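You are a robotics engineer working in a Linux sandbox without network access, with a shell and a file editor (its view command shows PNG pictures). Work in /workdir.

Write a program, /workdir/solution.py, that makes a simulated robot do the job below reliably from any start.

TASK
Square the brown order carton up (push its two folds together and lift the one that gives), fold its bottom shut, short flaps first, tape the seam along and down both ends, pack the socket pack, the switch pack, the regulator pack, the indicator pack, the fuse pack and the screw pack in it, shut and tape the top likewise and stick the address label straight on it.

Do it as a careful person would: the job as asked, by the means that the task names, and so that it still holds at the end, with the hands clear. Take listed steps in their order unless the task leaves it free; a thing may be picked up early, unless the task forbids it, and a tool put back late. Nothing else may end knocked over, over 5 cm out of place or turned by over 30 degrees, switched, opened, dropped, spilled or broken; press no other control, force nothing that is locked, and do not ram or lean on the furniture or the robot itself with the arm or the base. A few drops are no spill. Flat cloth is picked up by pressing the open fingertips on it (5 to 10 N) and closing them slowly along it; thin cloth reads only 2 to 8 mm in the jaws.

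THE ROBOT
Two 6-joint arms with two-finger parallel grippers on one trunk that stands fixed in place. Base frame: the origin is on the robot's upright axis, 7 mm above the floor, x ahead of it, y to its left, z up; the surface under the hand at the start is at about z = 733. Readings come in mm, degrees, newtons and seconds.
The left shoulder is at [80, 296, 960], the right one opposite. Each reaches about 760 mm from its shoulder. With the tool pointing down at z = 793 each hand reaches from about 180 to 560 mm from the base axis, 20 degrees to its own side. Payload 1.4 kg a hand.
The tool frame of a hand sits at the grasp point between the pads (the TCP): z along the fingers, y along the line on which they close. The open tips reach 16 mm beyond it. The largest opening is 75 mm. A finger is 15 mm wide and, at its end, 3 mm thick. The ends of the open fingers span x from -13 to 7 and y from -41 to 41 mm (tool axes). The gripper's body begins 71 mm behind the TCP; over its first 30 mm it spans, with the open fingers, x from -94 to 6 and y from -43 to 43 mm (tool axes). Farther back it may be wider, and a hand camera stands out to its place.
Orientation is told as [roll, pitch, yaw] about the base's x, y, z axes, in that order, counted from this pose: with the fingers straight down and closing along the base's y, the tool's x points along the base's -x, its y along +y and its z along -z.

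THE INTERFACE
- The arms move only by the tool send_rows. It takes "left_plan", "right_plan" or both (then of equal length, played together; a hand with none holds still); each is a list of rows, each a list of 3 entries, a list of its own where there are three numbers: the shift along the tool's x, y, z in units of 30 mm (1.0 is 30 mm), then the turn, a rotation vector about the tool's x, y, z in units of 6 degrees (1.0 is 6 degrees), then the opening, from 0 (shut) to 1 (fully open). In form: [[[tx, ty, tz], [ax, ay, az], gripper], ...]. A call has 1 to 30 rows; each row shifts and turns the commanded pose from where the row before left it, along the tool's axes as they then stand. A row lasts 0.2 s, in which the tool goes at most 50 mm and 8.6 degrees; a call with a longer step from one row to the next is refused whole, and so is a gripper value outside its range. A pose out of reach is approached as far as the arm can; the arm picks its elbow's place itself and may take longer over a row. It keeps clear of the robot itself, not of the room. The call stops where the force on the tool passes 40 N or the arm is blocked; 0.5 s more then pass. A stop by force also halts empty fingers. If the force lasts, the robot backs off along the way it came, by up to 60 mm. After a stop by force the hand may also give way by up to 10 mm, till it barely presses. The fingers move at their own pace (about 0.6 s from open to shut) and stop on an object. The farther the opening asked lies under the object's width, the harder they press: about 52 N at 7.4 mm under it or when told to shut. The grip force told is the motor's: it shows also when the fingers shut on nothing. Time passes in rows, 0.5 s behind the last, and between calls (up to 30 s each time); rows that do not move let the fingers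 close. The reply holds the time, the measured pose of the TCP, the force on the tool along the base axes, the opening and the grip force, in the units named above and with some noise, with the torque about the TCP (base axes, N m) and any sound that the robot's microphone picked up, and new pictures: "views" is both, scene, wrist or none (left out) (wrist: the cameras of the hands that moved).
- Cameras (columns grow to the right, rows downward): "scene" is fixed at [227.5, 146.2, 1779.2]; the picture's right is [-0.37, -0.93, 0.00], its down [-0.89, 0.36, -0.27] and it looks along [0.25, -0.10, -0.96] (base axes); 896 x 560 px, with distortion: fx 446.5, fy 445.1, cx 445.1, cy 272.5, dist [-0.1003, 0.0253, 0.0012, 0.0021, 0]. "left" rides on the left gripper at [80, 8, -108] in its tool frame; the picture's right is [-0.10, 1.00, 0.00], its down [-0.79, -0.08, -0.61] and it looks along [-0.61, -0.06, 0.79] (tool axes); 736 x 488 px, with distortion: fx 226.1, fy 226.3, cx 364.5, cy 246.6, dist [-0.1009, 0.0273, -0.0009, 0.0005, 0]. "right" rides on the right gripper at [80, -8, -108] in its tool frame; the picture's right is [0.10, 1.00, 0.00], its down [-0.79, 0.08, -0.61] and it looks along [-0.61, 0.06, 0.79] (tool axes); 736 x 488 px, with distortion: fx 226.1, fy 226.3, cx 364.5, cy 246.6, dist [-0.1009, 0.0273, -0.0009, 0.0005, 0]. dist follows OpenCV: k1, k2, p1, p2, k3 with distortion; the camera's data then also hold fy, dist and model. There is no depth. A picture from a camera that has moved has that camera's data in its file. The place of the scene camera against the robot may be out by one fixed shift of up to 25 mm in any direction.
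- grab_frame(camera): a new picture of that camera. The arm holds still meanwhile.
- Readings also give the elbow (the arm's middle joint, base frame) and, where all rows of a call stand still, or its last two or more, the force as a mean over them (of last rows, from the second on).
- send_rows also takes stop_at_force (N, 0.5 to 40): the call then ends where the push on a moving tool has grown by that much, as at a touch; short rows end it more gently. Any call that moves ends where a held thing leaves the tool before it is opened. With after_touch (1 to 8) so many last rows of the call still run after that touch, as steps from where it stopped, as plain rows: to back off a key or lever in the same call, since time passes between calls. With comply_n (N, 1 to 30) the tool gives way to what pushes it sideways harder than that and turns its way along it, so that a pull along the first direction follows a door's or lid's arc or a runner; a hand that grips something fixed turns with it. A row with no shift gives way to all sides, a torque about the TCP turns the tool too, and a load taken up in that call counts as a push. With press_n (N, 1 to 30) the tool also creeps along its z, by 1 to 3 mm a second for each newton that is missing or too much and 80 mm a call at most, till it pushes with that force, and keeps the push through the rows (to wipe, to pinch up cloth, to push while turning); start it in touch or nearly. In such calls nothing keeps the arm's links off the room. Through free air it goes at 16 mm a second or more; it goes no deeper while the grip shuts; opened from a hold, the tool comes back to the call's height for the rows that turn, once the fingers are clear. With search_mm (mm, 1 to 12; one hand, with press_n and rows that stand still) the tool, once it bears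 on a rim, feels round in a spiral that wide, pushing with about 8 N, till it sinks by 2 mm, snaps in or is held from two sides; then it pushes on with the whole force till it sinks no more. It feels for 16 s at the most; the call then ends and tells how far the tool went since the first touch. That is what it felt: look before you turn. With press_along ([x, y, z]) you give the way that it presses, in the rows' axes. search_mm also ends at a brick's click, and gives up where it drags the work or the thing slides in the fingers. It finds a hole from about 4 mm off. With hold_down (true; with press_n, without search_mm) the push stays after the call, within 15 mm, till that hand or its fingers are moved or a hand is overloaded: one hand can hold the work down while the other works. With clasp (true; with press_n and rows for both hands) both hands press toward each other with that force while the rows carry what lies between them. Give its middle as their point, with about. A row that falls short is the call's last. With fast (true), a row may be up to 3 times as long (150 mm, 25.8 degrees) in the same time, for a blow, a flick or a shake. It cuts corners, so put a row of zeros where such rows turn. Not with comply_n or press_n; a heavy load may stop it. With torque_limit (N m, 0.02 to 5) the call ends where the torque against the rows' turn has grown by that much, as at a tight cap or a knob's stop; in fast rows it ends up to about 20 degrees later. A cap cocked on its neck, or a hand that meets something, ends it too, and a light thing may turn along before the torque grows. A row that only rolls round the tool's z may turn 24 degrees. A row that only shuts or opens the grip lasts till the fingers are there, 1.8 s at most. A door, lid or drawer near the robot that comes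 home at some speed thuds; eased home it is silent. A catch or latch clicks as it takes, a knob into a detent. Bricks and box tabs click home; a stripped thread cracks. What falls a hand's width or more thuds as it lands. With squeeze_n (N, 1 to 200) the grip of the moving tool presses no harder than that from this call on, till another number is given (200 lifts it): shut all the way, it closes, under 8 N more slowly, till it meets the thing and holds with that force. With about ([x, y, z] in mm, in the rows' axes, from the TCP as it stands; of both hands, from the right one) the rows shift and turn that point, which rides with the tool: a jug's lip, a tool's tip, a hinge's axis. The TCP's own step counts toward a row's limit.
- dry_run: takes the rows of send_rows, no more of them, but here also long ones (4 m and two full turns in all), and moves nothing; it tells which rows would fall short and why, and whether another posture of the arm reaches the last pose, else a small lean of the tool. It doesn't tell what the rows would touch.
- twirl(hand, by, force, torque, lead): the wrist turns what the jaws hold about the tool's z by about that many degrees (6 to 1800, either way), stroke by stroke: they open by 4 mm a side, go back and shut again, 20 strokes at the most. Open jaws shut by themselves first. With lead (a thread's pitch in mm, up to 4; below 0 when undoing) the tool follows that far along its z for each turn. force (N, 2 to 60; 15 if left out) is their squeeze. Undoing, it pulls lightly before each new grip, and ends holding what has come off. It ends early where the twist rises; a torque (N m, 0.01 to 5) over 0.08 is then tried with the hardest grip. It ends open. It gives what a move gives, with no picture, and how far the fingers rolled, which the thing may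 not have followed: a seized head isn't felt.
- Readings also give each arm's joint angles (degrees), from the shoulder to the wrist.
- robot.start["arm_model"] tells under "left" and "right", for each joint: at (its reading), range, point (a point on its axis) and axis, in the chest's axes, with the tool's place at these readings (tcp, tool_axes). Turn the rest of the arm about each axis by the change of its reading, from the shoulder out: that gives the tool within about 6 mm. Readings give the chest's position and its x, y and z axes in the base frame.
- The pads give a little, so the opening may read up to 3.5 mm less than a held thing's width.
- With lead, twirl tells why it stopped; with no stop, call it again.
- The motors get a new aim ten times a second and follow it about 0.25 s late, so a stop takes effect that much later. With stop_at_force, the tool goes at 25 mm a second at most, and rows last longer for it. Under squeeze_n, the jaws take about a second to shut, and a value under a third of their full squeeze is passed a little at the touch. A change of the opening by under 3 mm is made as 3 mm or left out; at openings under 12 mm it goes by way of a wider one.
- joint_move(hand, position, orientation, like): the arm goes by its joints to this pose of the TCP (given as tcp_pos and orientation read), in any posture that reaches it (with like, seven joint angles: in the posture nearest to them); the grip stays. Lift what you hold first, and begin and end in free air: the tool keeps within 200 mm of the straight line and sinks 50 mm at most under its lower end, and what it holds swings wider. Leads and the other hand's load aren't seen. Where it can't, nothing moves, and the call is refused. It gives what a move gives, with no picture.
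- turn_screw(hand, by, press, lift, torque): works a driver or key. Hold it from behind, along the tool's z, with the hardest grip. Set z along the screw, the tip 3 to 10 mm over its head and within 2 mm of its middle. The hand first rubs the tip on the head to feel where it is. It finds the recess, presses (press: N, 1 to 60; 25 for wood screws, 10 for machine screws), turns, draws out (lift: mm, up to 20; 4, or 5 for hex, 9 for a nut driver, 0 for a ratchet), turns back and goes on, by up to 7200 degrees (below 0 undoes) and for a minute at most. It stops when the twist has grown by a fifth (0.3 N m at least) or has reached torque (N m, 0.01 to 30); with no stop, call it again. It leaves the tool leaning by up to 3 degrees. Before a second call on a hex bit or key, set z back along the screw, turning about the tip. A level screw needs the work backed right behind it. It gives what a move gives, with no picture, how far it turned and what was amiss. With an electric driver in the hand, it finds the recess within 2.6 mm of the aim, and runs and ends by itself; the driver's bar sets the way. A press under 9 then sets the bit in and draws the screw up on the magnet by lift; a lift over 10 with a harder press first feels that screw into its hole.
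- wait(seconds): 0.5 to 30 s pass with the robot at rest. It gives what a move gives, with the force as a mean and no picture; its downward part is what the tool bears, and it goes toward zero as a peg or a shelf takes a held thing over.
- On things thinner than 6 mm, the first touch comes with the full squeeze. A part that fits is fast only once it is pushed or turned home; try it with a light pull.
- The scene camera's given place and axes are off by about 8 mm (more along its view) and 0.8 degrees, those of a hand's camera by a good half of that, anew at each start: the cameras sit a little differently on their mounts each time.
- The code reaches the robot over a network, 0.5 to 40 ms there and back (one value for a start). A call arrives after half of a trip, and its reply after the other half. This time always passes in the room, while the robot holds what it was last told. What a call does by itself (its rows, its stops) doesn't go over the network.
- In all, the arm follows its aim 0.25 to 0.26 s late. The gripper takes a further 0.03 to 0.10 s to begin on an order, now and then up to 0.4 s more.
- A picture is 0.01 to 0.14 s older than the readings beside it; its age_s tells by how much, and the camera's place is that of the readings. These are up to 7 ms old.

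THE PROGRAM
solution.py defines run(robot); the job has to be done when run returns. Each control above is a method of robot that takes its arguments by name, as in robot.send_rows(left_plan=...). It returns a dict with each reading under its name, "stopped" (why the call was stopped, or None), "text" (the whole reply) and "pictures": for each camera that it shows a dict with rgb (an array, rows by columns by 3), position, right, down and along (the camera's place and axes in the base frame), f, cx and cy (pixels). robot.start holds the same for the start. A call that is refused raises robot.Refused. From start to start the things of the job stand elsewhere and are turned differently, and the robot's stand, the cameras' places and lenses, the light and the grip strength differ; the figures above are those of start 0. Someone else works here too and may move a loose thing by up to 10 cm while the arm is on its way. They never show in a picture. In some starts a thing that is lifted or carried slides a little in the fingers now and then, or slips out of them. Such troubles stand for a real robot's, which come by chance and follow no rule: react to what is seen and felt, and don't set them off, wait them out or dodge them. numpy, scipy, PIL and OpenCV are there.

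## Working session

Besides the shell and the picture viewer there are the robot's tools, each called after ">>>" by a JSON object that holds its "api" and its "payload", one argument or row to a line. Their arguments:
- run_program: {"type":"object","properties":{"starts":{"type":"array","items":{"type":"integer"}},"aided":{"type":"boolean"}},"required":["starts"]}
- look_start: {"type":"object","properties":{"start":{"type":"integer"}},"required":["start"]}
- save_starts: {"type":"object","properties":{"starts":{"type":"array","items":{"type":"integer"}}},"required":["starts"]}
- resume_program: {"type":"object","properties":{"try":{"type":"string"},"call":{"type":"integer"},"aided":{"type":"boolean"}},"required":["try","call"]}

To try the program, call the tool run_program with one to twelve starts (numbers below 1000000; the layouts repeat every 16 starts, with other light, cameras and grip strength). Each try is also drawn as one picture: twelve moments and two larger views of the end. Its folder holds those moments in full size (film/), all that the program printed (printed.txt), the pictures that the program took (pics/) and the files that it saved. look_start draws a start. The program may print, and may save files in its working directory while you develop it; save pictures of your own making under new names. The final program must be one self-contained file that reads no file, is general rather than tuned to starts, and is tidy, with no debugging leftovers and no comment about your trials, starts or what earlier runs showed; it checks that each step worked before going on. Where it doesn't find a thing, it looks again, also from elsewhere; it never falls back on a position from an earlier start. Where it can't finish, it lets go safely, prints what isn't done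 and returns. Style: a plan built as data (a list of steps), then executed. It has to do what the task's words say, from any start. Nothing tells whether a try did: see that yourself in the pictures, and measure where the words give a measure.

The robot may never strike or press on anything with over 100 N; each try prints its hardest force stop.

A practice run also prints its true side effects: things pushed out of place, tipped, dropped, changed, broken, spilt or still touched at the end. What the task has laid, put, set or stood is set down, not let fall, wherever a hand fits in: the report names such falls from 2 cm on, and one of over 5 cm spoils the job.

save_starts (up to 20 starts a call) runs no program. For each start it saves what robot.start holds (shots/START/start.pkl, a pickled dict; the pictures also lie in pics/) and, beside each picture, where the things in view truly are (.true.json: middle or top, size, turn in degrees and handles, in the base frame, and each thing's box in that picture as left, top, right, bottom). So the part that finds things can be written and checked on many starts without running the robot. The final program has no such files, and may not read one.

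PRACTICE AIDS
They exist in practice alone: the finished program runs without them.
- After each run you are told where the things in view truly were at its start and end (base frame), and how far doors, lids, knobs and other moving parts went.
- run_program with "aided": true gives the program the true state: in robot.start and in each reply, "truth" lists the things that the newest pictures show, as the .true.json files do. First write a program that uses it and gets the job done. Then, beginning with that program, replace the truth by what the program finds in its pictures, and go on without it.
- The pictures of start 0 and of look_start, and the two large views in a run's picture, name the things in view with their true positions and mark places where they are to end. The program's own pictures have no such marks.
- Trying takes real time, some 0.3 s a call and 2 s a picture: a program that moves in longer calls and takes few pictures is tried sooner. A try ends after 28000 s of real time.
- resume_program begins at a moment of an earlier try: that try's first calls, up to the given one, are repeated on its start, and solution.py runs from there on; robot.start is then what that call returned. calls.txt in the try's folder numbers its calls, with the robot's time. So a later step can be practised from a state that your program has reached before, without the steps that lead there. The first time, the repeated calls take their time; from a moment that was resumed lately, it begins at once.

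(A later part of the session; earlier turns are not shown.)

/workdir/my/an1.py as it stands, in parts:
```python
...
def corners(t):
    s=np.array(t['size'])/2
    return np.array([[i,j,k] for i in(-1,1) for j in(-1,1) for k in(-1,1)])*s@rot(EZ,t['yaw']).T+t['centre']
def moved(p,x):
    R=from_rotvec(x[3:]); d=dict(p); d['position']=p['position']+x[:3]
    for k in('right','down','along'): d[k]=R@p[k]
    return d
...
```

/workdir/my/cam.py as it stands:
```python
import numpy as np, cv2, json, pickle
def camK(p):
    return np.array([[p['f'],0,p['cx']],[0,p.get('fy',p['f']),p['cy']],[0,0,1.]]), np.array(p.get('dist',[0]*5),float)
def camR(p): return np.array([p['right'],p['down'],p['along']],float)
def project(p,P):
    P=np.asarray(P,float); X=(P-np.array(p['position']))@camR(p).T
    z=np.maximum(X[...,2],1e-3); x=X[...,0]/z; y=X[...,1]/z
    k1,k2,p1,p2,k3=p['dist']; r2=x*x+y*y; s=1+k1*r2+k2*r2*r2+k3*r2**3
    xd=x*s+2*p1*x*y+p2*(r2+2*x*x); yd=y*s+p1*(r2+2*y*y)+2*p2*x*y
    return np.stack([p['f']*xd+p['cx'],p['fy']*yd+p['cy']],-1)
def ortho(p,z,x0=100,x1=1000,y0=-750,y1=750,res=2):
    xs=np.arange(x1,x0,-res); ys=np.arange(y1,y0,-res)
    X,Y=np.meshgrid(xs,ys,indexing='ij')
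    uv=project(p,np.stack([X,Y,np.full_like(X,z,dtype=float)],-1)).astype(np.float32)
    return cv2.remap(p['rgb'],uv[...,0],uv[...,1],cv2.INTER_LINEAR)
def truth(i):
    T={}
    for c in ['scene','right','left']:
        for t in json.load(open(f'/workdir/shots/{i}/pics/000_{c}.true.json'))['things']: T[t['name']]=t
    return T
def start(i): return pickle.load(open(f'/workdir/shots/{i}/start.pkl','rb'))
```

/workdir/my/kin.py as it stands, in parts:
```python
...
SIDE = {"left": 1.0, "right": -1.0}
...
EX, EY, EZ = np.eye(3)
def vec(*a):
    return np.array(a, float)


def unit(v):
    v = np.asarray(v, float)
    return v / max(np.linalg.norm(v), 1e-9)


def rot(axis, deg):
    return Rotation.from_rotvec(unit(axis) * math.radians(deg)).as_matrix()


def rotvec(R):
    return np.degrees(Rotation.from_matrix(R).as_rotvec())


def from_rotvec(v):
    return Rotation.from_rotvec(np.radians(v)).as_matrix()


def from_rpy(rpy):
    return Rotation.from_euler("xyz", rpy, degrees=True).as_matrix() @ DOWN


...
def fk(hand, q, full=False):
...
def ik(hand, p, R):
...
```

View /workdir/my/m.png

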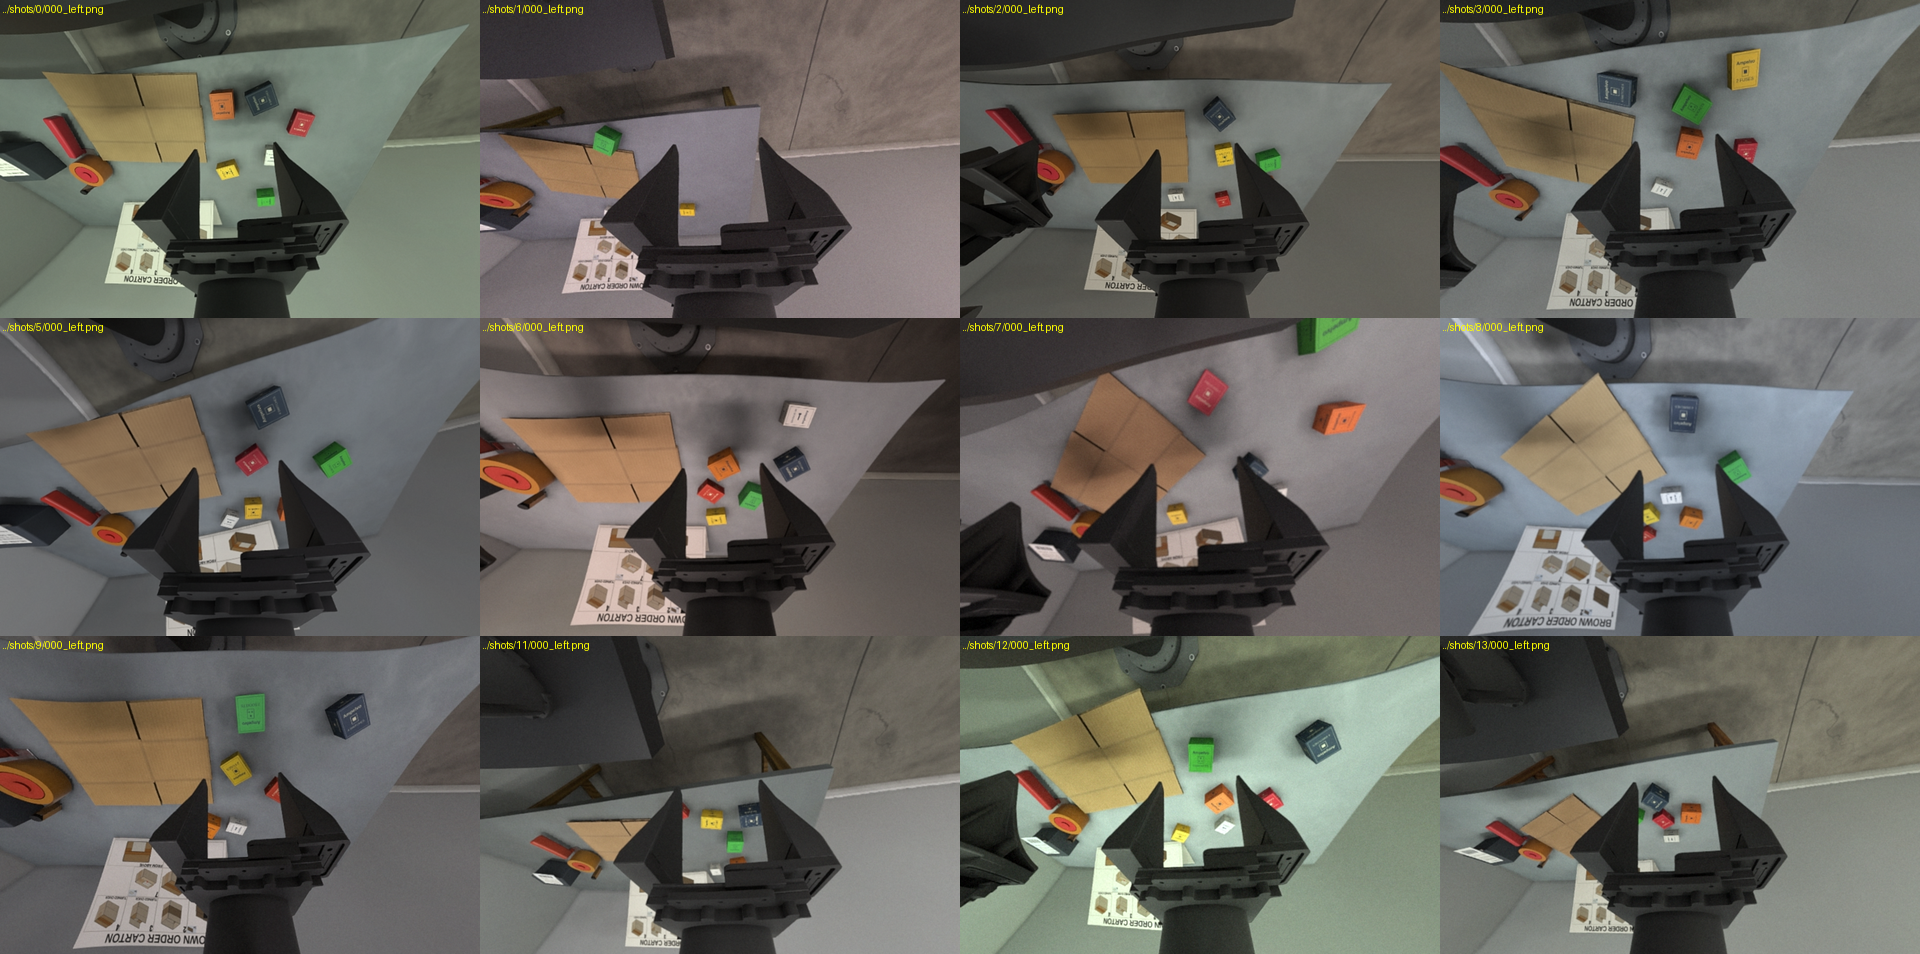

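```bash
cd /workdir/my; cat > an4.py <<'E'
from an1 import *
from scipy.ndimage import map_coordinates
def balance(rgb):
    f=rgb.astype(np.float32); s=f[::4,::4].reshape(-1,3); s=s[(s.max(1)<245)&(s.min(1)>25)]
    l=np.log(s); l-=l.mean(1,keepdims=True); m=np.median(l,0)
    return f/np.exp(m)
def prep(p):
    f=cv2.GaussianBlur(balance(p['rgb']),(0,0),.6); hsv=cv2.cvtColor(f/255,cv2.COLOR_RGB2HSV); h=(hsv[...,0]+40)%360-40; s=hsv[...,1]; v=hsv[...,2]
    p['f3']=f
    p['cls']={'carton':(h>20)&(h<45)&(s>.22)&(v>.2),'socket pack':(h>95)&(h<145)&(s>.3),'regulator pack':(h>12)&(h<35)&(s>.45),'fuse pack':(h>38)&(h<60)&(s>.45),'indicator pack':(h>-20)&(h<12)&(s>.38)}
    p['dark']=v<.27
def safe_project(p,X):
    uv=project(p,X); C=(X-p['position'])@camR(p).T
    ok=(C[:,2]>20)&(np.hypot(C[:,0],C[:,1])<2.0*C[:,2]); H,W=p['rgb'].shape[:2]
    return uv,ok&(uv[:,0]>4)&(uv[:,1]>4)&(uv[:,0]<W-5)&(uv[:,1]<H-5)
def seg(a,b,inside,step=6):
    n=max(2,int(np.linalg.norm(b-a)/step)); t=(np.arange(n)+.5)/n*.86+.07
    return a+t[:,None]*(b-a),np.tile(unit(b-a),(n,1)),np.tile(inside,(n,1))
def model(p,T):
    out=[]
    c=T['brown order carton']; a=T['brown order carton back wall']['centre']; R=rot(EZ,c['yaw']); O=np.array(c['centre']); O[2]=c['foot_top_z'][0]
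    W=lambda *x:O+R@vec(*x)
    for a,b in [((45,128.5,12.5),(258,128.5,12.5)),((45,-128.5,12.5),(258,-128.5,12.5)),((260,-128,12.5),(260,128,12.5)),((-110,-125,7),(-110,125,7)),((-108,128.5,3.5),(35,128.5,3.5)),((-108,-128.5,3.5),(35,-128.5,3.5))]:
        a,b=W(*a),W(*b); o=np.cross(b-a,EZ); o*=np.sign(o@(a-O))
        if o@(p['position']-a)<0: out.append(('carton',)+seg(a,b,O,12))
    for n in ['socket pack','regulator pack','fuse pack','indicator pack']:
        X=corners(T[n]); uv,ok=safe_project(p,X)
        if not ok.all(): continue
        h=cv2.convexHull(uv.astype(np.float32),returnPoints=False).ravel()
        for i,j in zip(h,np.roll(h,1)): out.append((n,)+seg(X[i],X[j],X.mean(0),8))
    return out
def match(p,T,rad):
    o=[]
    for n,X,D,I in model(p,T):
        uv,ok=safe_project(p,X); d=project(p,X+D)-uv; N=np.stack([-d[:,1],d[:,0]],1); N/=np.linalg.norm(N,axis=1)[:,None]
        N*=np.sign(((uv-project(p,X+(I-X)*.05))*N).sum(1))[:,None]
        t=np.arange(-rad-5,rad+5.1,.5); S=(uv[:,None]+t[None,:,None]*N[:,None]).astype(np.float32)
        g=lambda im:cv2.remap(im.astype(np.float32),S[...,0],S[...,1],cv2.INTER_LINEAR,borderMode=cv2.BORDER_REPLICATE)
        m=g(p['cls'][n]); f=g(p['f3'])
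        for i in np.where(ok)[0]:
            sc=np.convolve(m[i],np.r_[-np.ones(8),0,np.ones(8)]/8,'same')[10:-10]-abs(t[10:-10])*.002; k=sc.argmax()
            if sc[k]<.8: continue
            k+=10; a=f[i,k-7:k-4].mean(0); b=f[i,k+5:k+8].mean(0)
            if b.max()<75 or (b.max()-b.min())/b.max()>.25: continue
            dd=a-b*(a@b)/(b@b); w=np.clip((f[i,k-5:k+6]-b)@dd/((a-b)@dd),0,1)
            e=t[k-5]-.25+w.sum()*.5
            o.append(np.r_[X[i],uv[i]+e*N[i],N[i]])
    return np.array(o).reshape(-1,7)
def res(p,M): return ((project(p,M[:,:3])-M[:,3:5])*M[:,5:]).sum(1)
def modelcam(e,c,p,x):
    q=np.delete(e['last'][c+'_joint angles'],2); t0,R0=fk(c,q); t1,R1=fk(c,q+x[:6]); R=R1@from_rotvec(x[9:12])@R0.T
    d=dict(p); d['position']=t1+R1@(R0.T@(p['position']-t0)+x[6:9])
    for k in('right','down','along'): d[k]=R@p[k]
    return d
if __name__=='__main__':
  L=pickle.load(open(sys.argv[1],'rb')); T={}
  for e in L:
    for t in e['r'].get('truth',[]): T[t['name']]=t
  OUT=[]
  for c in('left','right'):
    E=[(e,e['r']['pictures'][c]) for e in L if 'taken' in e['r'] and c in e['r']['pictures']]
    for e,p in E: prep(p)
    x=np.zeros(12); sig=np.r_[[2]*6,[5]*3,[.6]*3]
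    for rad in (30,20,12,6,4):
        Ms=[match(modelcam(e,c,p,x),T,rad) for e,p in E]
        s=least_squares(lambda x:np.concatenate([res(modelcam(e,c,p,x),M) for (e,p),M in zip(E,Ms)]+[x/sig]),x,loss='soft_l1',f_scale=rad/6,max_nfev=8); x=s.x
    print(c,'joint',x[:6].round(2),'mount',x[6:],'med',np.median(abs(s.fun)))
    for e,p in E:
        p1=modelcam(e,c,p,x); y=np.zeros(6)
        for rad in (6,3):
            M=match(moved(p1,y),T,rad)
            if len(M)<60: break
            s=least_squares(lambda y:np.r_[res(moved(p1,y),M),y/[10,10,10,2,2,2]],y,loss='soft_l1',f_scale=.5); y=s.x
        else:
            tcp=np.array(e['last'][c+'_tcp_pos']); p2=moved(p1,y); D=camR(p2).T@camR(p)
            print(e['n'],len(M),'resid',y[:3],y[3:].round(2),np.median(abs(s.fun)).round(2),'total rot',rotvec(D),'tcp',p2['position']+D@(tcp-p['position'])-tcp,np.delete(e['last'][c+'_joint angles'],2))
            OUT.append((c,{k:v for k,v in e.items() if k!='r'},{k:v for k,v in p.items() if k not in('rgb','f3','cls','dark')},M))
  pickle.dump(OUT,open(sys.argv[2],'wb'))
E
python3 -c "
from an1 import *
for i in range(16):
    s=start(i); o=[]
    for h in('left','right'):
        R=from_rpy(s[h+'_orientation']);p=s['pictures'][h]; o+=[R.T@(p['position']-s[h+'_tcp_pos']),(R.T@p['along']*100).round()]
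    print(i,*o)
"; time python3 an4.py ../runs/004_start10/log.pkl m10.pkl
```

```text
0 [  79.3    7.4 -107.6] [-61.  -6.  79.] [  80.7   -8.3 -107.4] [-61.   6.  79.]
1 [  79.1    7.3 -107.5] [-61.  -6.  79.] [  80.5   -8.  -107.6] [-61.   6.  79.]
2 [  79.3    7.4 -107.2] [-61.  -6.  79.] [  80.7   -8.1 -107.4] [-61.   6.  79.]
3 [  79.1    7.3 -107.6] [-61.  -6.  79.] [  80.6   -8.  -107.5] [-61.   6.  79.]
4 [  79.3    7.1 -107.8] [-61.  -6.  79.] [  80.5   -8.  -107.3] [-61.   6.  79.]
5 [  78.9    7.2 -107.6] [-61.  -6.  79.] [  80.6   -8.2 -107.5] [-61.   6.  79.]
6 [  79.3    7.2 -107.7] [-61.  -6.  79.] [  80.9   -8.1 -107.6] [-61.   6.  79.]
7 [  79.3    7.3 -107.3] [-61.  -6.  79.] [  80.5   -8.  -107.2] [-61.   6.  79.]
8 [  79.7    7.5 -107.6] [-61.  -6.  79.] [  80.8   -8.  -107.3] [-61.   6.  79.]
9 [  79.9    7.5 -106.9] [-61.  -6.  79.] [  80.8   -8.  -107.2] [-61.   6.  79.]
10 [  79.2    7.4 -107.3] [-61.  -6.  79.] [  80.3   -8.  -107.6] [-61.   6.  79.]
11 [  79.6    7.1 -107.4] [-61.  -6.  79.] [  80.7   -8.4 -107.5] [-61.   6.  79.]
12 [  79.2    7.2 -107.5] [-61.  -6.  79.] [  80.2   -8.1 -107.6] [-61.   6.  79.]
13 [  79.     7.3 -107.5] [-61.  -6.  79.] [  80.6   -8.  -107.4] [-61.   6.  79.]
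14 [  79.3    7.2 -107.5] [-61.  -6.  79.] [  80.4   -8.2 -107.4] [-61.   6.  79.]
15 [  79.3    7.2 -107.3] [-61.  -6.  79.] [  80.9   -7.8 -107.5] [-61.   6.  79.]
left joint [-0.6  0.3 -0.5  0.9 -0.9 -1.2] mount [ 4.2  1.5 -1.7  0.2 -0.1 -0. ] med 0.7709892056530452
4 159 resid [-1.3  4.   0.9] [-0.2  0.2 -0.6] 0.55 total rot [ 0.1  0.6 -1.6] tcp [-6.4  4.  -1.2] [ 22.8   3.2 121.1  14.9  90.7  55.1]
6 143 resid [ 3.1 -8.1  3.4] [ 0.9 -0.2  0.4] 0.28 total rot [-0.2  0.6 -0. ] tcp [ 2.3 -0.4  4.5] [ 13.1  36.8  73.1  82.6  78.9 -43.6]
8 121 resid [-3.9 -5.3  2.5] [0.6 0.1 0.4] 0.24 total rot [ 1.2  1.5 -0.4] tcp [-5.5  2.1  2.4] [ 43.6   1.6 118.   33.4 125.4 -22.3]
10 138 resid [ 2.6 -2.1  1.6] [ 0.2  0.4 -0.3] 0.32 total rot [-0.4  0.3 -1. ] tcp [-3.6  0.7  1.8] [ -2.9  21.4 100.1  38.6  56.1  20.4]
12 92 resid [-3.6  1.5 -2.9] [-0.4 -0.7  0.5] 0.29 total rot [-0.9  0.1 -0.3] tcp [-0.3  7.5 -1.7] [ 20.2  40.4  65.9  64.4  78.7 -77.1]
14 72 resid [-6.3  0.3 -2.2] [ 0.1 -0.9 -0.2] 0.24 total rot [-1.  -1.1 -0.4] tcp [-8.9  1.8  3.9] [ -4.8   1.3 111.8  78.6  58.4  14.3]
18 94 resid [1.  1.3 1.1] [ 0.2  0.1 -0.1] 0.39 total rot [ 0.1  1.4 -0.7] tcp [-4.4  4.5  3.9] [ 49.6   8.9 111.9  62.4 101.9  47.8]
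20 121 resid [-5.2  5.2 -2.3] [-0.1 -1.1 -0.8] 0.37 total rot [-0.7 -0.4 -1.3] tcp [-4.8  2.8  2.1] [ 32.   18.6  85.8  81.5  80.6 108.1]
22 100 resid [-1.5  1.2 -3.7] [-0.2 -0.2  0. ] 0.26 total rot [ 0.1  0.8 -0.9] tcp [ 0.   7.7 -2.4] [ 34.6  18.4  85.8  47.6 100.1 -60.9]
26 168 resid [-2.4  2.5  0.5] [-0.  -0.1 -0.3] 0.47 total rot [-0.1  0.9 -1.1] tcp [-7.7  2.2  2.3] [ 37.9   4.8  94.2  73.7 100.5  79.8]
28 158 resid [-6.9  6.7 -3.3] [ 0.3 -0.1 -0.7] 0.39 total rot [ 1.   0.6 -1.5] tcp [-11.4   6.2  -3.7] [ 59.1  -7.  132.2  31.1 110.7  96.4]
30 162 resid [ 0.2 -9.2  7.8] [0.7 0.5 0.7] 0.29 total rot [-0.1  0.6 -0.1] tcp [-6.6 -5.2  8.5] [-9.5  3.1 99.3 64.2 73.7  5.2]
32 122 resid [-4.4 10.6 -4.3] [-0.6 -0.9 -0.7] 0.58 total rot [-1.1 -0.2 -1.4] tcp [-7.1  7.1 -0.2] [ 21.8  -4.8 109.6  71.   84.9  80.5]
34 95 resid [-0.3  3.3 -1.9] [-0.2 -0.3 -0.1] 0.26 total rot [-0.2  0.7 -1. ] tcp [2.2 6.  0.7] [  26.3  -16.4  119.2   56.7   95.2 -103.7]
38 159 resid [-0.4 -4.   6.5] [0.4 0.6 0.2] 0.27 total rot [-0.6  0.3 -0.3] tcp [-3.7  0.9  5.7] [-18.8   6.8 103.8  66.8  52.6 -50.3]
40 145 resid [-0.5 -8.2  5.6] [0.6 0.4 0.7] 0.28 total rot [-0.1  0.3 -0. ] tcp [-6.  -4.1  6.4] [ -3.4  -5.5 119.2  50.5  61.9  12.2]
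42 107 resid [-0.5 -1.6 -0.9] [ 0.5 -0.1 -0.1] 0.42 total rot [-0.   0.4 -0.9] tcp [-4.8  3.4  1.5] [29.9 45.5 61.6 62.4 73.7 45. ]
44 129 resid [-1.2  0.1  0.3] [ 0.1  0.3 -0.5] 0.44 total rot [ 0.3  0.1 -1.2] tcp [-6.6  0.  -0.2] [ 10.7  -8.5 134.2   3.3  57.1  74. ]
46 182 resid [3.6 0.8 0.3] [-0.1  0.3 -0.1] 0.33 total rot [-0.2  0.6 -0.9] tcp [-2.   0.6  1.6] [16.9 19.5 62.6 71.8 76.7 86.3]
48 160 resid [-3.6  0.9 -0.8] [ 0.1 -0.1 -0.1] 0.43 total rot [ 0.2  0.7 -1. ] tcp [-6.8  6.9 -0.4] [47.9 21.1 87.4 51.5 91.4 26.7]
50 109 resid [ 0.6 -2.3 -0.8] [ 0.  -0.7 -0.4] 0.26 total rot [-0.8 -1.4 -0.2] tcp [ 4.  -1.5  6. ] [-26.9  33.9  98.6  73.6  50.5  95. ]
right joint [ 0.9 -0.2  0.7 -3.4  0.7  3.2] mount [ 0.6  3.6 -7.  -0.6 -0.4 -0.1] med 0.8185780296650235
53 182 resid [-14.4   0.7  -0.5] [-0.4 -1.4 -0.7] 0.32 total rot [-1.2 -2.4 -2.4] tcp [-1.1 -3.   2.8] [  2.3  -1.3 138.9  38.2  39.5  83.2]
55 183 resid [-16.1   1.7  -5. ] [-0.1 -1.3 -1.3] 0.43 total rot [ 1.6 -1.8 -2.8] tcp [-14.7   7.    1.6] [ 30.9  36.1  54.   62.   66.4 -69. ]
57 152 resid [-3.1  2.5 -1.8] [-0.3 -0.5 -0.1] 0.32 total rot [ 1.1 -3.  -2.3] tcp [ 4.4 13.8  5.6] [20.3 11.6 91.1 67.1 78.9 10.7]
59 134 resid [-13.5   9.2  -4.4] [-0.9 -1.5 -0.9] 0.37 total rot [ 1.  -2.7 -3. ] tcp [-8.8 17.9  4.6] [38.2 21.  88.5 53.7 65.6 12.2]
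61 146 resid [-12.3   5.9  -3.8] [-0.6 -1.1 -0.1] 0.44 total rot [-0.9 -2.  -1.7] tcp [-1.2  8.3 -0.9] [24.5 43.7 75.3 49.3 33.4 94.8]
64 87 resid [-10.3  -0.7   0.9] [-0.1 -0.6 -0.6] 0.38 total rot [ 2.2 -1.2 -2.6] tcp [-11.7   2.7   7.1] [ 54.9   7.  110.7  43.   87.2 -84.7]
66 191 resid [-16.8   9.4   1.9] [-1.3 -1.1 -1.2] 0.42 total rot [ 1.5 -3.  -2.9] tcp [-15.4  17.5  11.8] [ 23.4   6.3 108.9  29.2  81.9  -8.4]
68 90 resid [-18.5   0.1  -1.4] [-0.4 -1.7 -0.3] 0.31 total rot [-1.7 -3.  -1.9] tcp [-2.6 -1.1 -1.6] [  6.   22.5 110.   56.4  46.2  87.4]
70 186 resid [-15.9   0.4  -0.3] [-0.4 -1.7 -1. ] 0.32 total rot [-0.9 -2.2 -2. ] tcp [-10.5  -0.6   0.5] [  9.   19.6  97.2  71.1  49.2 -90.1]
72 185 resid [-8.1  4.3 -1.9] [-0.3 -0.9 -0.4] 0.42 total rot [ 0.8 -1.8 -2.3] tcp [-0.3  8.5  8.1] [29.  11.4 93.9 48.3 45.  62.1]
74 181 resid [-12.3   5.7   2.2] [-0.3 -0.7 -1.1] 0.42 total rot [ 1.  -1.8 -2.9] tcp [-6.3  8.7 13.1] [ 16.3  11.6 104.8  36.   48.5  33.6]
76 125 resid [-12.5   1.2  -4. ] [ 0.2 -1.2 -0.4] 0.33 total rot [ 4.2 -4.  -2.2] tcp [-10.   16.1  12.1] [ 56.5  13.5  75.1  68.1 120.1 102. ]
78 165 resid [-19.7   5.7   2.2] [-0.9 -1.4 -0.9] 0.3 total rot [-0.8 -2.2 -2.4] tcp [-12.    6.7   7.3] [  5.9  15.6 106.   59.3  44.  -14.4]
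80 221 resid [-15.   -3.   -6.5] [ 0.6 -1.6 -0.9] 0.33 total rot [ 3.3 -2.7 -3. ] tcp [-14.5   0.8   1.8] [  43.3    7.6  108.7   36.5   98.6 -104.5]
83 191 resid [-11.1   5.1   2.4] [-0.6 -0.9 -0.5] 0.36 total rot [ 0.3 -2.2 -2.6] tcp [-1.3  5.8 13.4] [ 14.4   7.  104.   40.3  50.3  79.3]
85 121 resid [-10.5   9.   -3.8] [-0.6 -0.4 -1.2] 0.38 total rot [ 2.1 -2.2 -3.4] tcp [-9.3 22.7  1.5] [57.3 23.  79.2 73.8 83.5 22.1]
87 166 resid [-10.2   9.8  -0.5] [-0.6 -0.8 -0.6] 0.39 total rot [ 1.8 -2.7 -2.9] tcp [-3.9 19.3 10.7] [ 37.2  -5.3 107.9  54.7  75.9  40.9]
89 164 resid [-19.3   7.8   1.8] [-0.3 -0.9 -1.4] 0.32 total rot [ 3.4 -1.7 -3.1] tcp [-21.5  16.7   9.9] [ 52.9  -7.1 122.   34.7  94.1 -12.6]
91 141 resid [-17.2   6.9   0.5] [-0.9 -1.5 -0.9] 0.36 total rot [-0.4 -2.8 -2.7] tcp [-9.2 11.8  5.2] [ 21.9  15.4  94.   71.5  55.8 -15.6]
93 151 resid [-7.   3.8  2.8] [-0.3 -0.6 -0.1] 0.29 total rot [ 0.2 -1.1 -1.7] tcp [-0.1  3.9 11. ] [ 16.5  15.8 113.6  17.6  33.4  86.6]
95 155 resid [-20.4   4.1   3.1] [-0.9 -1.3 -1.2] 0.25 total rot [-0.2 -2.7 -3.1] tcp [-13.1   7.5   9.7] [  9.8  13.7 108.6  49.7  59.2 -21.7]
97 180 resid [-9.4  5.1  1.7] [-0.6 -0.9 -0.9] 0.38 total rot [ 1.7 -2.7 -2.8] tcp [-5.2 12.5 13.9] [ 25.    2.9 118.3  29.   72.4  22.2]
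99 168 resid [-8.2 -1.  -4.5] [-0.  -1.1 -0.1] 0.42 total rot [-0.  -2.5 -2.2] tcp [4.5 0.2 2.9] [ 12.1  19.4 107.3  37.3  49.7  94.5]
101 184 resid [-7.5 -0.8 -6.6] [ 0.2 -0.9 -0.4] 0.46 total rot [ 1.8 -3.3 -2.9] tcp [3.3 9.4 5.4] [ 37.1  38.2  59.8  64.1  79.9 104. ]
real	0m10.664s
user	0m13.393s
sys	0m0.402s
```

```bash
cd /workdir/my; sed -i 's/f_scale=rad\/6,max_nfev=8/f_scale=rad\/6,x_scale=sig,max_nfev=60/' an4.py; for i in 10 2 5; do python3 an4.py ../runs/004_start$i/log.pkl m$i.pkl > o$i.txt; grep joint o$i.txt; done; cut -c1-70 o10.txt | tail -25
cat > an5.py <<'E'
from an4 import *
def gn(f,x,it=12,sc=.5,npri=0):
    for _ in range(it):
        r=f(x); J=np.stack([(f(x+d)-r)/1e-3 for d in np.eye(len(x))*1e-3],1)
        w=1/(1+(r/sc)**2); w[len(w)-npri:]=1
        H=J.T@(J*w[:,None]); x=x-np.linalg.solve(H,J.T@(w*r))
    return x,f(x),np.sqrt(np.diag(np.linalg.inv(H)))
def axes(c,q):
    p,R,(sh,el,j4,w)=fk(c,q,True); s=SIDE[c]; a=math.radians(-s*q[0]); n=vec(-math.sin(a),math.cos(a),0); d=unit(w-j4)
    return [(vec(60,300*s,960),-s*EZ),(sh,n),(el,n),(j4,n),(w,s*np.cross(d,n)),(w,-s*R[:,2])],p,R
def grav(c,q):
    A,p,R=axes(c,q); sh,el,j4,w=[A[i][0] for i in(1,2,3,4)]
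    ms=[(1,1.47,(sh+el)/2),(2,.98,(el+j4)/2),(3,.47,(j4+w)/2),(4,.4,w+R[:,2]*25),(5,.7,w+R[:,2]*75)]
    return np.array([sum(np.cross(x-o,-EZ*m*9.81e-3)@a for k,m,x in ms if k>=j) for j,(o,a) in enumerate(A)])
if __name__=='__main__':
 for st in (10,2,5):
  O=pickle.load(open(f'm{st}.pkl','rb'))
  for c in('left','right'):
    E=[o for o in O if o[0]==c]
    G=[grav(c,np.delete(e['last'][c+'_joint angles'],2)) for _,e,p,M in E]
    DQ=[np.sign(ik(c,*e['cmd'][c])[0]-np.delete(e['last'][c+'_joint angles'],2)) for _,e,p,M in E]
    for name,s2 in [('base',[0,0,0,0]),('f',[1,0,0,0]),('sag',[0,1,0,0]),('sag+play',[0,1,1,0]),('all',[1,1,1,1])]:
      sig=np.r_[[2]*6,[8]*3,[.6]*3,np.array([3,2,2])*s2[0]+1e-3,np.array([0,.3,.3,1,1,0])*s2[1]+1e-3,np.array([0,.5,0,.5,.5,0])*s2[2]+1e-3,np.ones(6)*.5*s2[3]+1e-3]
      def f(x):
        o=[]
        for (_,e,p,M),g,dq in zip(E,G,DQ):
            y=x[:12].copy(); y[:6]+=x[15:21]*g+x[21:27]*np.tanh(g/.05)+x[27:33]*dq
            d=modelcam(e,c,p,y); d['f']+=x[12]; d['fy']+=x[12]; d['cx']+=x[13]; d['cy']+=x[14]; o.append(res(d,M))
        return np.concatenate(o+[x/sig])
      x,r,sd=gn(f,np.zeros(33),8,npri=33)
      with np.printoptions(precision=2): print(st,c,name,np.median(abs(r)).round(3),x[:6],x[6:12],x[12:][sig[12:]>.01])
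E
python3 an5.py
```

```text
left joint [-0.6  0.3 -0.5  0.9 -0.9 -1.2] mount [ 4.2  1.5 -1.7  0.2 -0.1 -0. ] med 0.7709752273096762
right joint [ 0.9 -0.2  0.7 -3.4  0.7  3.2] mount [ 0.6  3.6 -7.  -0.6 -0.4 -0.1] med 0.8182927631365506
left joint [ 0.2  1.  -2.2  3.4  0.4 -1.3] mount [ 3.   2.1  6.1  0.1 -0.3  0.1] med 0.8978419773296059
right joint [ 0.5 -0.1  0.6 -1.8  0.2 -1.4] mount [ 2.5 -1.3 -5.3 -0.2 -0.4 -0.1] med 0.5870105861702566
left joint [ 1.2  1.1 -1.9  3.1  2.5 -1.1] mount [-4.2  1.  14.5 -0.  -0.4  0.1] med 0.8920776327378286
right joint [ 1.4 -0.5  1.7 -6.9 -0.2  1.4] mount [ 12.8  -0.4 -15.7  -0.2  -1.2   0. ] med 1.0441314565217912
right joint [ 0.9 -0.2  0.7 -3.4  0.7  3.2] mount [ 0.6  3.6 -7.  -0.6
53 182 resid [-14.4   0.7  -0.5] [-0.4 -1.4 -0.7] 0.32 total rot [-1.2
55 183 resid [-16.1   1.7  -5. ] [-0.1 -1.3 -1.3] 0.43 total rot [ 1.6
57 152 resid [-3.1  2.5 -1.7] [-0.3 -0.5 -0.1] 0.32 total rot [ 1.1 -3
59 134 resid [-13.5   9.2  -4.4] [-0.9 -1.5 -0.9] 0.37 total rot [ 1. 
61 146 resid [-12.3   5.9  -3.8] [-0.6 -1.1 -0.1] 0.44 total rot [-0.9
64 87 resid [-10.3  -0.7   0.9] [-0.1 -0.6 -0.6] 0.38 total rot [ 2.2 
66 191 resid [-16.8   9.4   1.9] [-1.3 -1.1 -1.2] 0.42 total rot [ 1.5
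68 90 resid [-18.5   0.1  -1.4] [-0.4 -1.7 -0.3] 0.31 total rot [-1.7 
70 186 resid [-15.9   0.4  -0.3] [-0.4 -1.7 -1. ] 0.32 total rot [-0.9
72 185 resid [-8.1  4.3 -1.9] [-0.3 -0.9 -0.4] 0.42 total rot [ 0.8 -1
74 181 resid [-12.3   5.7   2.2] [-0.3 -0.7 -1.1] 0.42 total rot [ 1. 
76 125 resid [-12.5   1.2  -4. ] [ 0.2 -1.2 -0.4] 0.33 total rot [ 4.2
78 165 resid [-19.7   5.7   2.2] [-0.9 -1.4 -0.9] 0.3 total rot [-0.8 
80 221 resid [-15.   -3.   -6.5] [ 0.6 -1.6 -0.9] 0.33 total rot [ 3.3
83 191 resid [-11.1   5.1   2.4] [-0.6 -0.9 -0.5] 0.36 total rot [ 0.3
85 121 resid [-10.5   9.   -3.8] [-0.6 -0.4 -1.2] 0.38 total rot [ 2.1
87 166 resid [-10.2   9.8  -0.5] [-0.6 -0.8 -0.6] 0.39 total rot [ 1.8
89 164 resid [-19.3   7.8   1.8] [-0.3 -0.9 -1.4] 0.32 total rot [ 3.4
91 141 resid [-17.2   6.9   0.5] [-0.9 -1.5 -0.9] 0.36 total rot [-0.4
93 151 resid [-7.   3.8  2.8] [-0.3 -0.6 -0.1] 0.29 total rot [ 0.2 -1
95 155 resid [-20.3   4.    3.1] [-0.9 -1.3 -1.2] 0.25 total rot [-0.2
97 180 resid [-9.4  5.1  1.7] [-0.6 -0.9 -0.9] 0.38 total rot [ 1.7 -2
99 168 resid [-8.2 -1.  -4.5] [-0.  -1.1 -0.1] 0.42 total rot [-0.  -2
101 184 resid [-7.5 -0.8 -6.6] [ 0.2 -0.9 -0.4] 0.46 total rot [ 1.8 -
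10 left base 0.78 [-0.53  0.13 -0.39  0.87 -0.83 -1.09] [ 3.89  1.71 -1.15  0.18 -0.02  0.06] []
10 left f 0.72 [-0.55  0.22 -0.34  0.76 -0.85 -1.11] [1.4  2.39 0.89 0.15 0.09 0.05] [-2.34  0.66 -0.35]
10 left sag 0.729 [-0.43 -0.9  -0.91  0.69 -0.69 -0.98] [ 3.65  0.94  3.07  0.06 -0.04  0.07] [0.03 0.18 0.52 0.33]
10 left sag+play 0.714 [-0.38 -0.57 -0.32  0.52 -0.66 -0.99] [3.27 1.44 1.67 0.09 0.02 0.06] [ 0.02  0.05  0.44 -0.45 -0.04  0.14  0.11]
10 left all 0.59 [-0.37 -0.26 -0.28  0.83 -0.78 -0.88] [ 1.32  2.87  2.83 -0.    0.16  0.03] [-1.76  1.08 -0.54  0.04 -0.05  0.33 -0.22 -0.02  0.17  0.14 -0.01 -0.04  0.01 -0.13  0.09 -0.09]
10 right base 0.813 [ 0.81 -0.14  0.57 -3.23  0.69  2.81] [ 1.16  4.72 -6.41 -0.56 -0.49  0.17] []
10 right f 0.778 [ 0.81 -0.18  0.66 -3.29  0.72  2.91] [-2.48  3.18 -1.32 -0.32 -0.25  0.21] [-3.03 -1.93 -1.28]
10 right sag 0.666 [ 0.57 -3.73  3.41 -4.21  0.38  2.93] [-1.62  8.14 -0.83 -0.2  -0.14  0.15] [ 0.18 -0.11  0.48  1.48]
10 right sag+play 0.652 [ 0.54 -3.64  3.5  -4.25  0.38  2.93] [-1.85  8.27 -0.71 -0.18 -0.11  0.14] [ 0.18 -0.1   0.49  1.72 -0.23 -0.01 -0.09]
10 right all 0.592 [ 0.61 -3.44  3.38 -4.36  0.45  3.15] [-3.88  7.8  -0.44 -0.05 -0.03  0.17] [-0.58 -0.99 -0.08  0.18 -0.09  0.57  1.1  -0.22 -0.05  0.06 -0.07 -0.02 -0.04 -0.02 -0.03 -0.17]
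2 left base 1.098 [ 0.24  0.86 -1.79  2.87  0.32 -0.96] [ 1.56 -0.96  3.47 -0.3  -0.07  0.11] []
2 left f 1.111 [ 0.27  0.75 -1.72  2.84  0.31 -0.98] [ 2.87 -1.6   2.78 -0.3   0.12  0.12] [ 0.54 -0.67 -0.92]
2 left sag 0.755 [ 0.34  1.64 -1.98  2.88  0.53 -0.99] [ 2.61  1.91  5.92 -0.01 -0.08  0.06] [-0.13 -0.04  0.94 -0.6 ]
2 left sag+play 0.747 [ 0.34  1.57 -1.94  2.83  0.54 -1.  ] [ 2.68  1.85  5.46 -0.02 -0.07  0.06] [-0.12 -0.04  0.82 -1.07  0.1   0.04  0.12]
2 left all 0.659 [ 0.22  2.03 -2.11  2.51  0.48 -1.2 ] [ 1.4   1.49  1.12  0.24 -0.34  0.1 ] [ 0.03 -1.08  2.28 -0.1  -0.    0.39 -0.8   0.13  0.09 -0.09 -0.2  -0.01  0.01 -0.03 -0.02 -0.2 ]
2 right base 0.559 [ 0.45 -0.15  0.62 -1.79  0.27 -1.32] [ 2.47 -1.49 -5.15 -0.21 -0.38 -0.13] []
2 right f 0.55 [ 0.42 -0.16  0.7  -1.84  0.24 -1.13] [ 0.68 -1.91 -3.04  0.1  -0.37 -0.11] [-1.28 -1.75 -0.19]
2 right sag 0.525 [ 0.33 -1.48  1.49 -2.2   0.22 -1.38] [ 0.59 -0.67 -3.23 -0.15 -0.19 -0.13] [ 0.07 -0.    0.22  0.17]
2 right sag+play 0.5 [ 0.32 -1.66  1.96 -2.08  0.21 -1.47] [ 0.47 -1.54 -1.26 -0.22 -0.17 -0.1 ] [ 0.08 -0.11  0.2   0.35 -0.1   0.23  0.07]
2 right all 0.429 [ 0.35 -1.46  1.64 -1.87  0.06 -1.31] [ 0.36 -1.53  0.34  0.01 -0.33 -0.11] [-0.5  -1.05  0.18  0.08 -0.12  0.26  0.77 -0.09  0.23  0.08 -0.13 -0.04 -0.    0.01 -0.05 -0.07]
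5 left base 0.951 [ 1.24  0.75 -1.64  2.9   2.46 -0.92] [-2.83  0.74 14.67 -0.09 -0.43  0.09] []
5 left f 0.915 [ 1.19  0.63 -1.18  2.46  2.4  -0.96] [-3.74 -0.35 17.21 -0.09  0.02  0.11] [-1.72 -0.81 -2.67]
5 left sag 0.797 [ 1.16  2.04 -2.03  2.87  2.59 -0.71] [-3.48  0.45 14.92 -0.06 -0.24  0.05] [-0.09 -0.08  0.79 -0.84]
5 left sag+play 0.753 [ 1.11  1.81 -1.31  2.71  2.59 -0.74] [-3.73  0.49 15.1  -0.01 -0.22  0.05] [-0.1  -0.19  0.7  -0.66  0.11  0.15 -0.05]
5 left all 0.682 [ 1.07  1.95 -2.37  2.62  2.46 -0.89] [-4.14 -0.63 13.95 -0.07 -0.05  0.09] [-0.65 -0.46 -0.83 -0.03  0.01  0.46  0.55  0.12  0.04 -0.35 -0.23 -0.09  0.   -0.05  0.03  0.03]
5 right base 1.156 [ 1.42 -1.13  1.93 -6.38 -0.11  1.37] [  6.24  -0.41 -16.32  -0.24  -0.57   0.12] []
5 right f 1.078 [ 1.3  -1.08  1.92 -6.36 -0.31  1.75] [  1.28  -5.17 -10.25   0.61  -0.35   0.21] [-2.34 -5.59 -1.33]
5 right sag 0.839 [ 0.54 -6.09  5.37 -7.16 -1.14  0.87] [ 5.33  2.94 -4.8   0.13 -0.43  0.08] [ 0.25 -0.05  0.02  2.23]
5 right sag+play 0.831 [ 0.57 -5.57  5.06 -7.06 -1.07  0.88] [ 5.77  3.04 -5.35  0.13 -0.47  0.07] [ 0.24 -0.01  0.02  2.36 -0.35 -0.09 -0.11]
5 right all 0.83 [ 0.58 -5.35  4.62 -6.95 -1.24  1.  ] [ 3.74  1.6  -5.    0.32 -0.58  0.1 ] [-0.98 -1.39  0.72  0.24  0.02 -0.08  2.68 -0.34 -0.05  0.01 -0.07 -0.04 -0.03 -0.07  0.15  0.08]
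```

```bash
cd /workdir/my; cat > an6.py <<'E'
from an5 import *
GR={'off':[3]*6,'mount':[10]*3+[.6]*3,'base':[8,8,8,1,1,0],'f':[3,2,2],'sag':[0,.3,.3,1,1,0],'play':[0,.5,0,.5,.5,0],'dir':[.5]*6,'gain':[1]*6,'quad':[1]*6}
for st in (10,2,5):
  O=pickle.load(open(f'm{st}.pkl','rb'))
  for c in('left','right'):
    E=[o for o in O if o[0]==c]
    Q=[np.delete(e['last'][c+'_joint angles'],2) for _,e,p,M in E]
    G=[grav(c,q) for q in Q]
    DQ=[np.sign(ik(c,*e['cmd'][c])[0]-q) for (_,e,p,M),q in zip(E,Q)]
    for names in sys.argv[1:]:
      names=['off','mount']+names.split(',')
      sig=np.concatenate([GR[n] for n in names])+1e-3
      def un(x):
        d={n:np.zeros(len(v)) for n,v in GR.items()}; k=0
        for n in names: d[n]=x[k:k+len(GR[n])]; k+=len(GR[n])
        return d
      def f(x):
        o=[]; u=un(x)
        for (_,e,p,M),g,dq,q in zip(E,G,DQ,Q):
            qq=np.radians(q-[20,15,100,55,85,0])
            y=np.r_[u['off']+u['sag']*g+u['play']*np.tanh(g/.05)+u['dir']*dq+u['gain']*qq+u['quad']*qq**2,u['mount']]
            d=modelcam(e,c,p,y); d['f']+=u['f'][0]; d['fy']+=u['f'][0]; d['cx']+=u['f'][1]; d['cy']+=u['f'][2]
            b=u['base']; d=moved(d,np.r_[b[:3]+(from_rotvec(b[3:])-np.eye(3))@(d['position']-[60,300*SIDE[c],900]),b[3:]])
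            o.append(res(d,M))
        return np.concatenate(o+[x/sig])
      x,r,sd=gn(f,np.zeros(len(sig)),7,npri=len(sig))
      with np.printoptions(precision=2): print(st,c,np.median(abs(r)).round(3),*[f'{n} {un(x)[n]}' for n in names])
E
time python3 an6.py base gain base,gain base,sag,play,dir
```

```text
10 left 0.675 off [-0.44  0.11  0.38  0.57 -0.89 -0.88] mount [ 2.32  2.66 -5.88  0.28  0.19  0.06] base [ 4.91 -3.13 -2.17  0.31 -0.46  0.  ]
10 left 0.622 off [-0.54  1.04 -2.08  2.04 -0.83 -1.01] mount [ 3.96  1.06  0.48  0.11 -0.07  0.04] gain [-0.57 -0.4  -0.23 -0.79 -0.36 -0.02]
10 left 0.557 off [-0.4   0.3  -0.67  1.39 -0.93 -0.92] mount [ 3.34  1.52 -2.35  0.18  0.02  0.05] base [ 3.6  -0.57 -2.81  0.17 -0.34  0.  ] gain [-0.36 -0.1  -0.25 -0.62 -0.31 -0.04]
10 left 0.515 off [-0.23  0.01  1.2  -0.12 -1.   -0.74] mount [ 2.99  1.15 -0.72  0.09  0.09  0.05] base [ 4.64  0.55  3.06  0.12 -0.64  0.  ] sag [ 0.    0.04 -0.09  0.44  0.88  0.  ] play [0.   0.   0.   0.18 0.03 0.  ] dir [-0.07 -0.04 -0.04 -0.04  0.01 -0.1 ]
10 right 0.593 off [ 0.23  1.31 -0.14 -4.16  0.6   3.16] mount [ 1.36  7.66 -2.75 -0.23 -0.4   0.05] base [-16.94  -1.24  -0.08  -0.33  -1.22   0.  ]
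10 right 0.604 off [ 0.44 -3.26  3.56 -4.14  0.65  3.07] mount [-1.43  7.74  1.43 -0.22 -0.14  0.04] gain [ 0.75  1.09 -0.53 -0.92 -0.51 -0.09]
10 right 0.555 off [ 0.27  0.22 -0.24 -3.3   0.51  3.13] mount [-0.26  7.52  1.31 -0.23 -0.24  0.04] base [-14.61  -2.46  -1.72  -0.32  -0.95   0.  ] gain [-0.07  0.42 -0.14 -0.7  -0.41 -0.06]
10 right 0.474 off [ 0.43  0.59  1.37 -4.54  0.46  3.28] mount [-1.87  8.02  1.81 -0.23 -0.15  0.05] base [-14.43  -4.48   3.06  -0.1   -1.19   0.  ] sag [ 0.    0.04 -0.19  0.81  0.87  0.  ] play [ 0.    0.02  0.   -0.06  0.06  0.  ] dir [-0.11 -0.03 -0.06 -0.01 -0.01 -0.14]
2 left 0.604 off [-0.03 -0.16  0.59  2.15 -0.01 -1.34] mount [ 2.51  3.7  -3.69  0.29 -0.03  0.05] base [12.12 -3.54 -2.46  0.51 -0.28  0.  ]
2 left 0.664 off [-0.11  1.9  -3.45  3.91  0.32 -1.33] mount [ 2.7   3.51  4.44  0.18 -0.07  0.02] gain [-0.88 -1.55 -0.36 -1.24 -0.01 -0.11]
2 left 0.534 off [-0.04  1.19 -1.33  2.99  0.04 -1.33] mount [ 2.28  4.23 -1.68  0.3   0.03  0.05] base [ 6.82 -1.73 -3.93  0.35 -0.61  0.  ] gain [-0.53 -0.45 -0.09 -0.52 -0.15 -0.12]
2 left 0.422 off [ 0.2   1.4   0.34  1.39  0.11 -1.23] mount [2.3  2.75 2.33 0.16 0.08 0.05] base [ 8.23 -0.1   4.92  0.09 -0.93 -0.  ] sag [ 0.   -0.02 -0.03  0.7   0.38  0.  ] play [0.   0.04 0.   0.07 0.1  0.  ] dir [-0.17 -0.03 -0.01  0.   -0.09 -0.15]
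2 right 0.539 off [ 0.25  0.55  0.29 -1.93  0.26 -1.39] mount [ 1.68 -0.42 -4.31 -0.11 -0.3  -0.06] base [-4.8   0.05 -0.42  0.02 -0.62  0.  ]
2 right 0.513 off [ 0.26 -1.14  1.32 -1.79  0.12 -1.47] mount [ 0.03 -0.69 -1.49 -0.17 -0.15 -0.07] gain [-0.06  0.31 -0.37 -0.72 -0.32 -0.12]
2 right 0.477 off [ 0.17  0.74 -0.11 -2.04  0.09 -1.5 ] mount [ 0.16 -0.34 -1.05 -0.13 -0.17 -0.05] base [-8.31 -1.32  2.17 -0.14 -0.58  0.  ] gain [-0.46 -0.33 -0.46 -0.74 -0.34 -0.11]
2 right 0.417 off [ 0.13  0.3   0.58 -2.21  0.11 -1.53] mount [-0.08 -0.97 -1.29 -0.17 -0.13 -0.05] base [-7.02 -0.29  1.18  0.01 -0.63  0.  ] sag [ 0.    0.03 -0.08  0.38  0.61  0.  ] play [0.   0.01 0.   0.16 0.09 0.  ] dir [-0.16 -0.03 -0.02  0.02 -0.04 -0.11]
5 left 0.59 off [ 0.69 -0.15  0.42  2.38  2.19 -1.18] mount [-3.11  2.43  5.69  0.23 -0.23  0.02] base [12.54 -4.27 -5.85  0.23 -0.5  -0.  ]
5 left 0.722 off [ 0.7   1.81 -3.04  3.5   2.39 -1.06] mount [-3.04  2.06 14.32  0.16 -0.34  0.03] gain [-0.89 -1.64 -0.54 -1.08 -0.07 -0.17]
5 left 0.58 off [ 0.62  0.5  -0.7   3.01  2.25 -1.22] mount [-3.15  2.45 10.01  0.2  -0.24  0.03] base [ 9.26 -3.25 -3.53  0.09 -0.57 -0.  ] gain [-0.25 -0.75 -0.45 -0.81 -0.25 -0.03]
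5 left 0.463 off [ 0.8   0.87 -0.36  2.1   2.27 -1.16] mount [-3.69  0.83 12.26  0.05 -0.12  0.05] base [ 8.87 -1.75  0.02 -0.2  -1.13 -0.  ] sag [0.   0.04 0.04 0.38 0.69 0.  ] play [ 0.    0.02 -0.    0.09  0.09  0.  ] dir [-0.12 -0.06  0.   -0.04 -0.05 -0.  ]
5 right 0.735 off [-0.02  0.47  0.87 -7.7  -0.58  0.97] mount [ 6.03  3.31 -7.91  0.26 -0.43  0.02] base [-25.13  -6.78  11.19  -0.48   0.01  -0.  ]
5 right 0.811 off [ 0.31 -5.12  6.24 -7.63 -0.91  0.99] mount [ 3.93  4.13 -4.75  0.27 -0.24  0.03] gain [ 0.62  1.86 -0.25 -0.31 -0.86 -0.03]
5 right 0.702 off [-0.21 -1.74  2.19 -7.42 -1.02  0.85] mount [ 5.7   2.8  -5.91  0.18 -0.35  0.03] base [-21.95  -3.21   8.49  -1.     0.18  -0.  ] gain [-0.3   0.7  -0.06 -0.05 -0.49  0.08]
5 right 0.667 off [-0.29 -2.18  3.39 -8.27 -1.1   0.63] mount [ 4.79  2.77 -2.6   0.21 -0.18  0.  ] base [-22.16  -5.21  13.61  -0.44   0.22  -0.  ] sag [ 0.    0.12 -0.15  0.47  2.24  0.  ] play [ 0.   -0.06  0.    0.17  0.03  0.  ] dir [-0.15 -0.05 -0.05 -0.12  0.04  0.  ]
real	0m22.250s
user	0m35.108s
sys	0m0.085s
```

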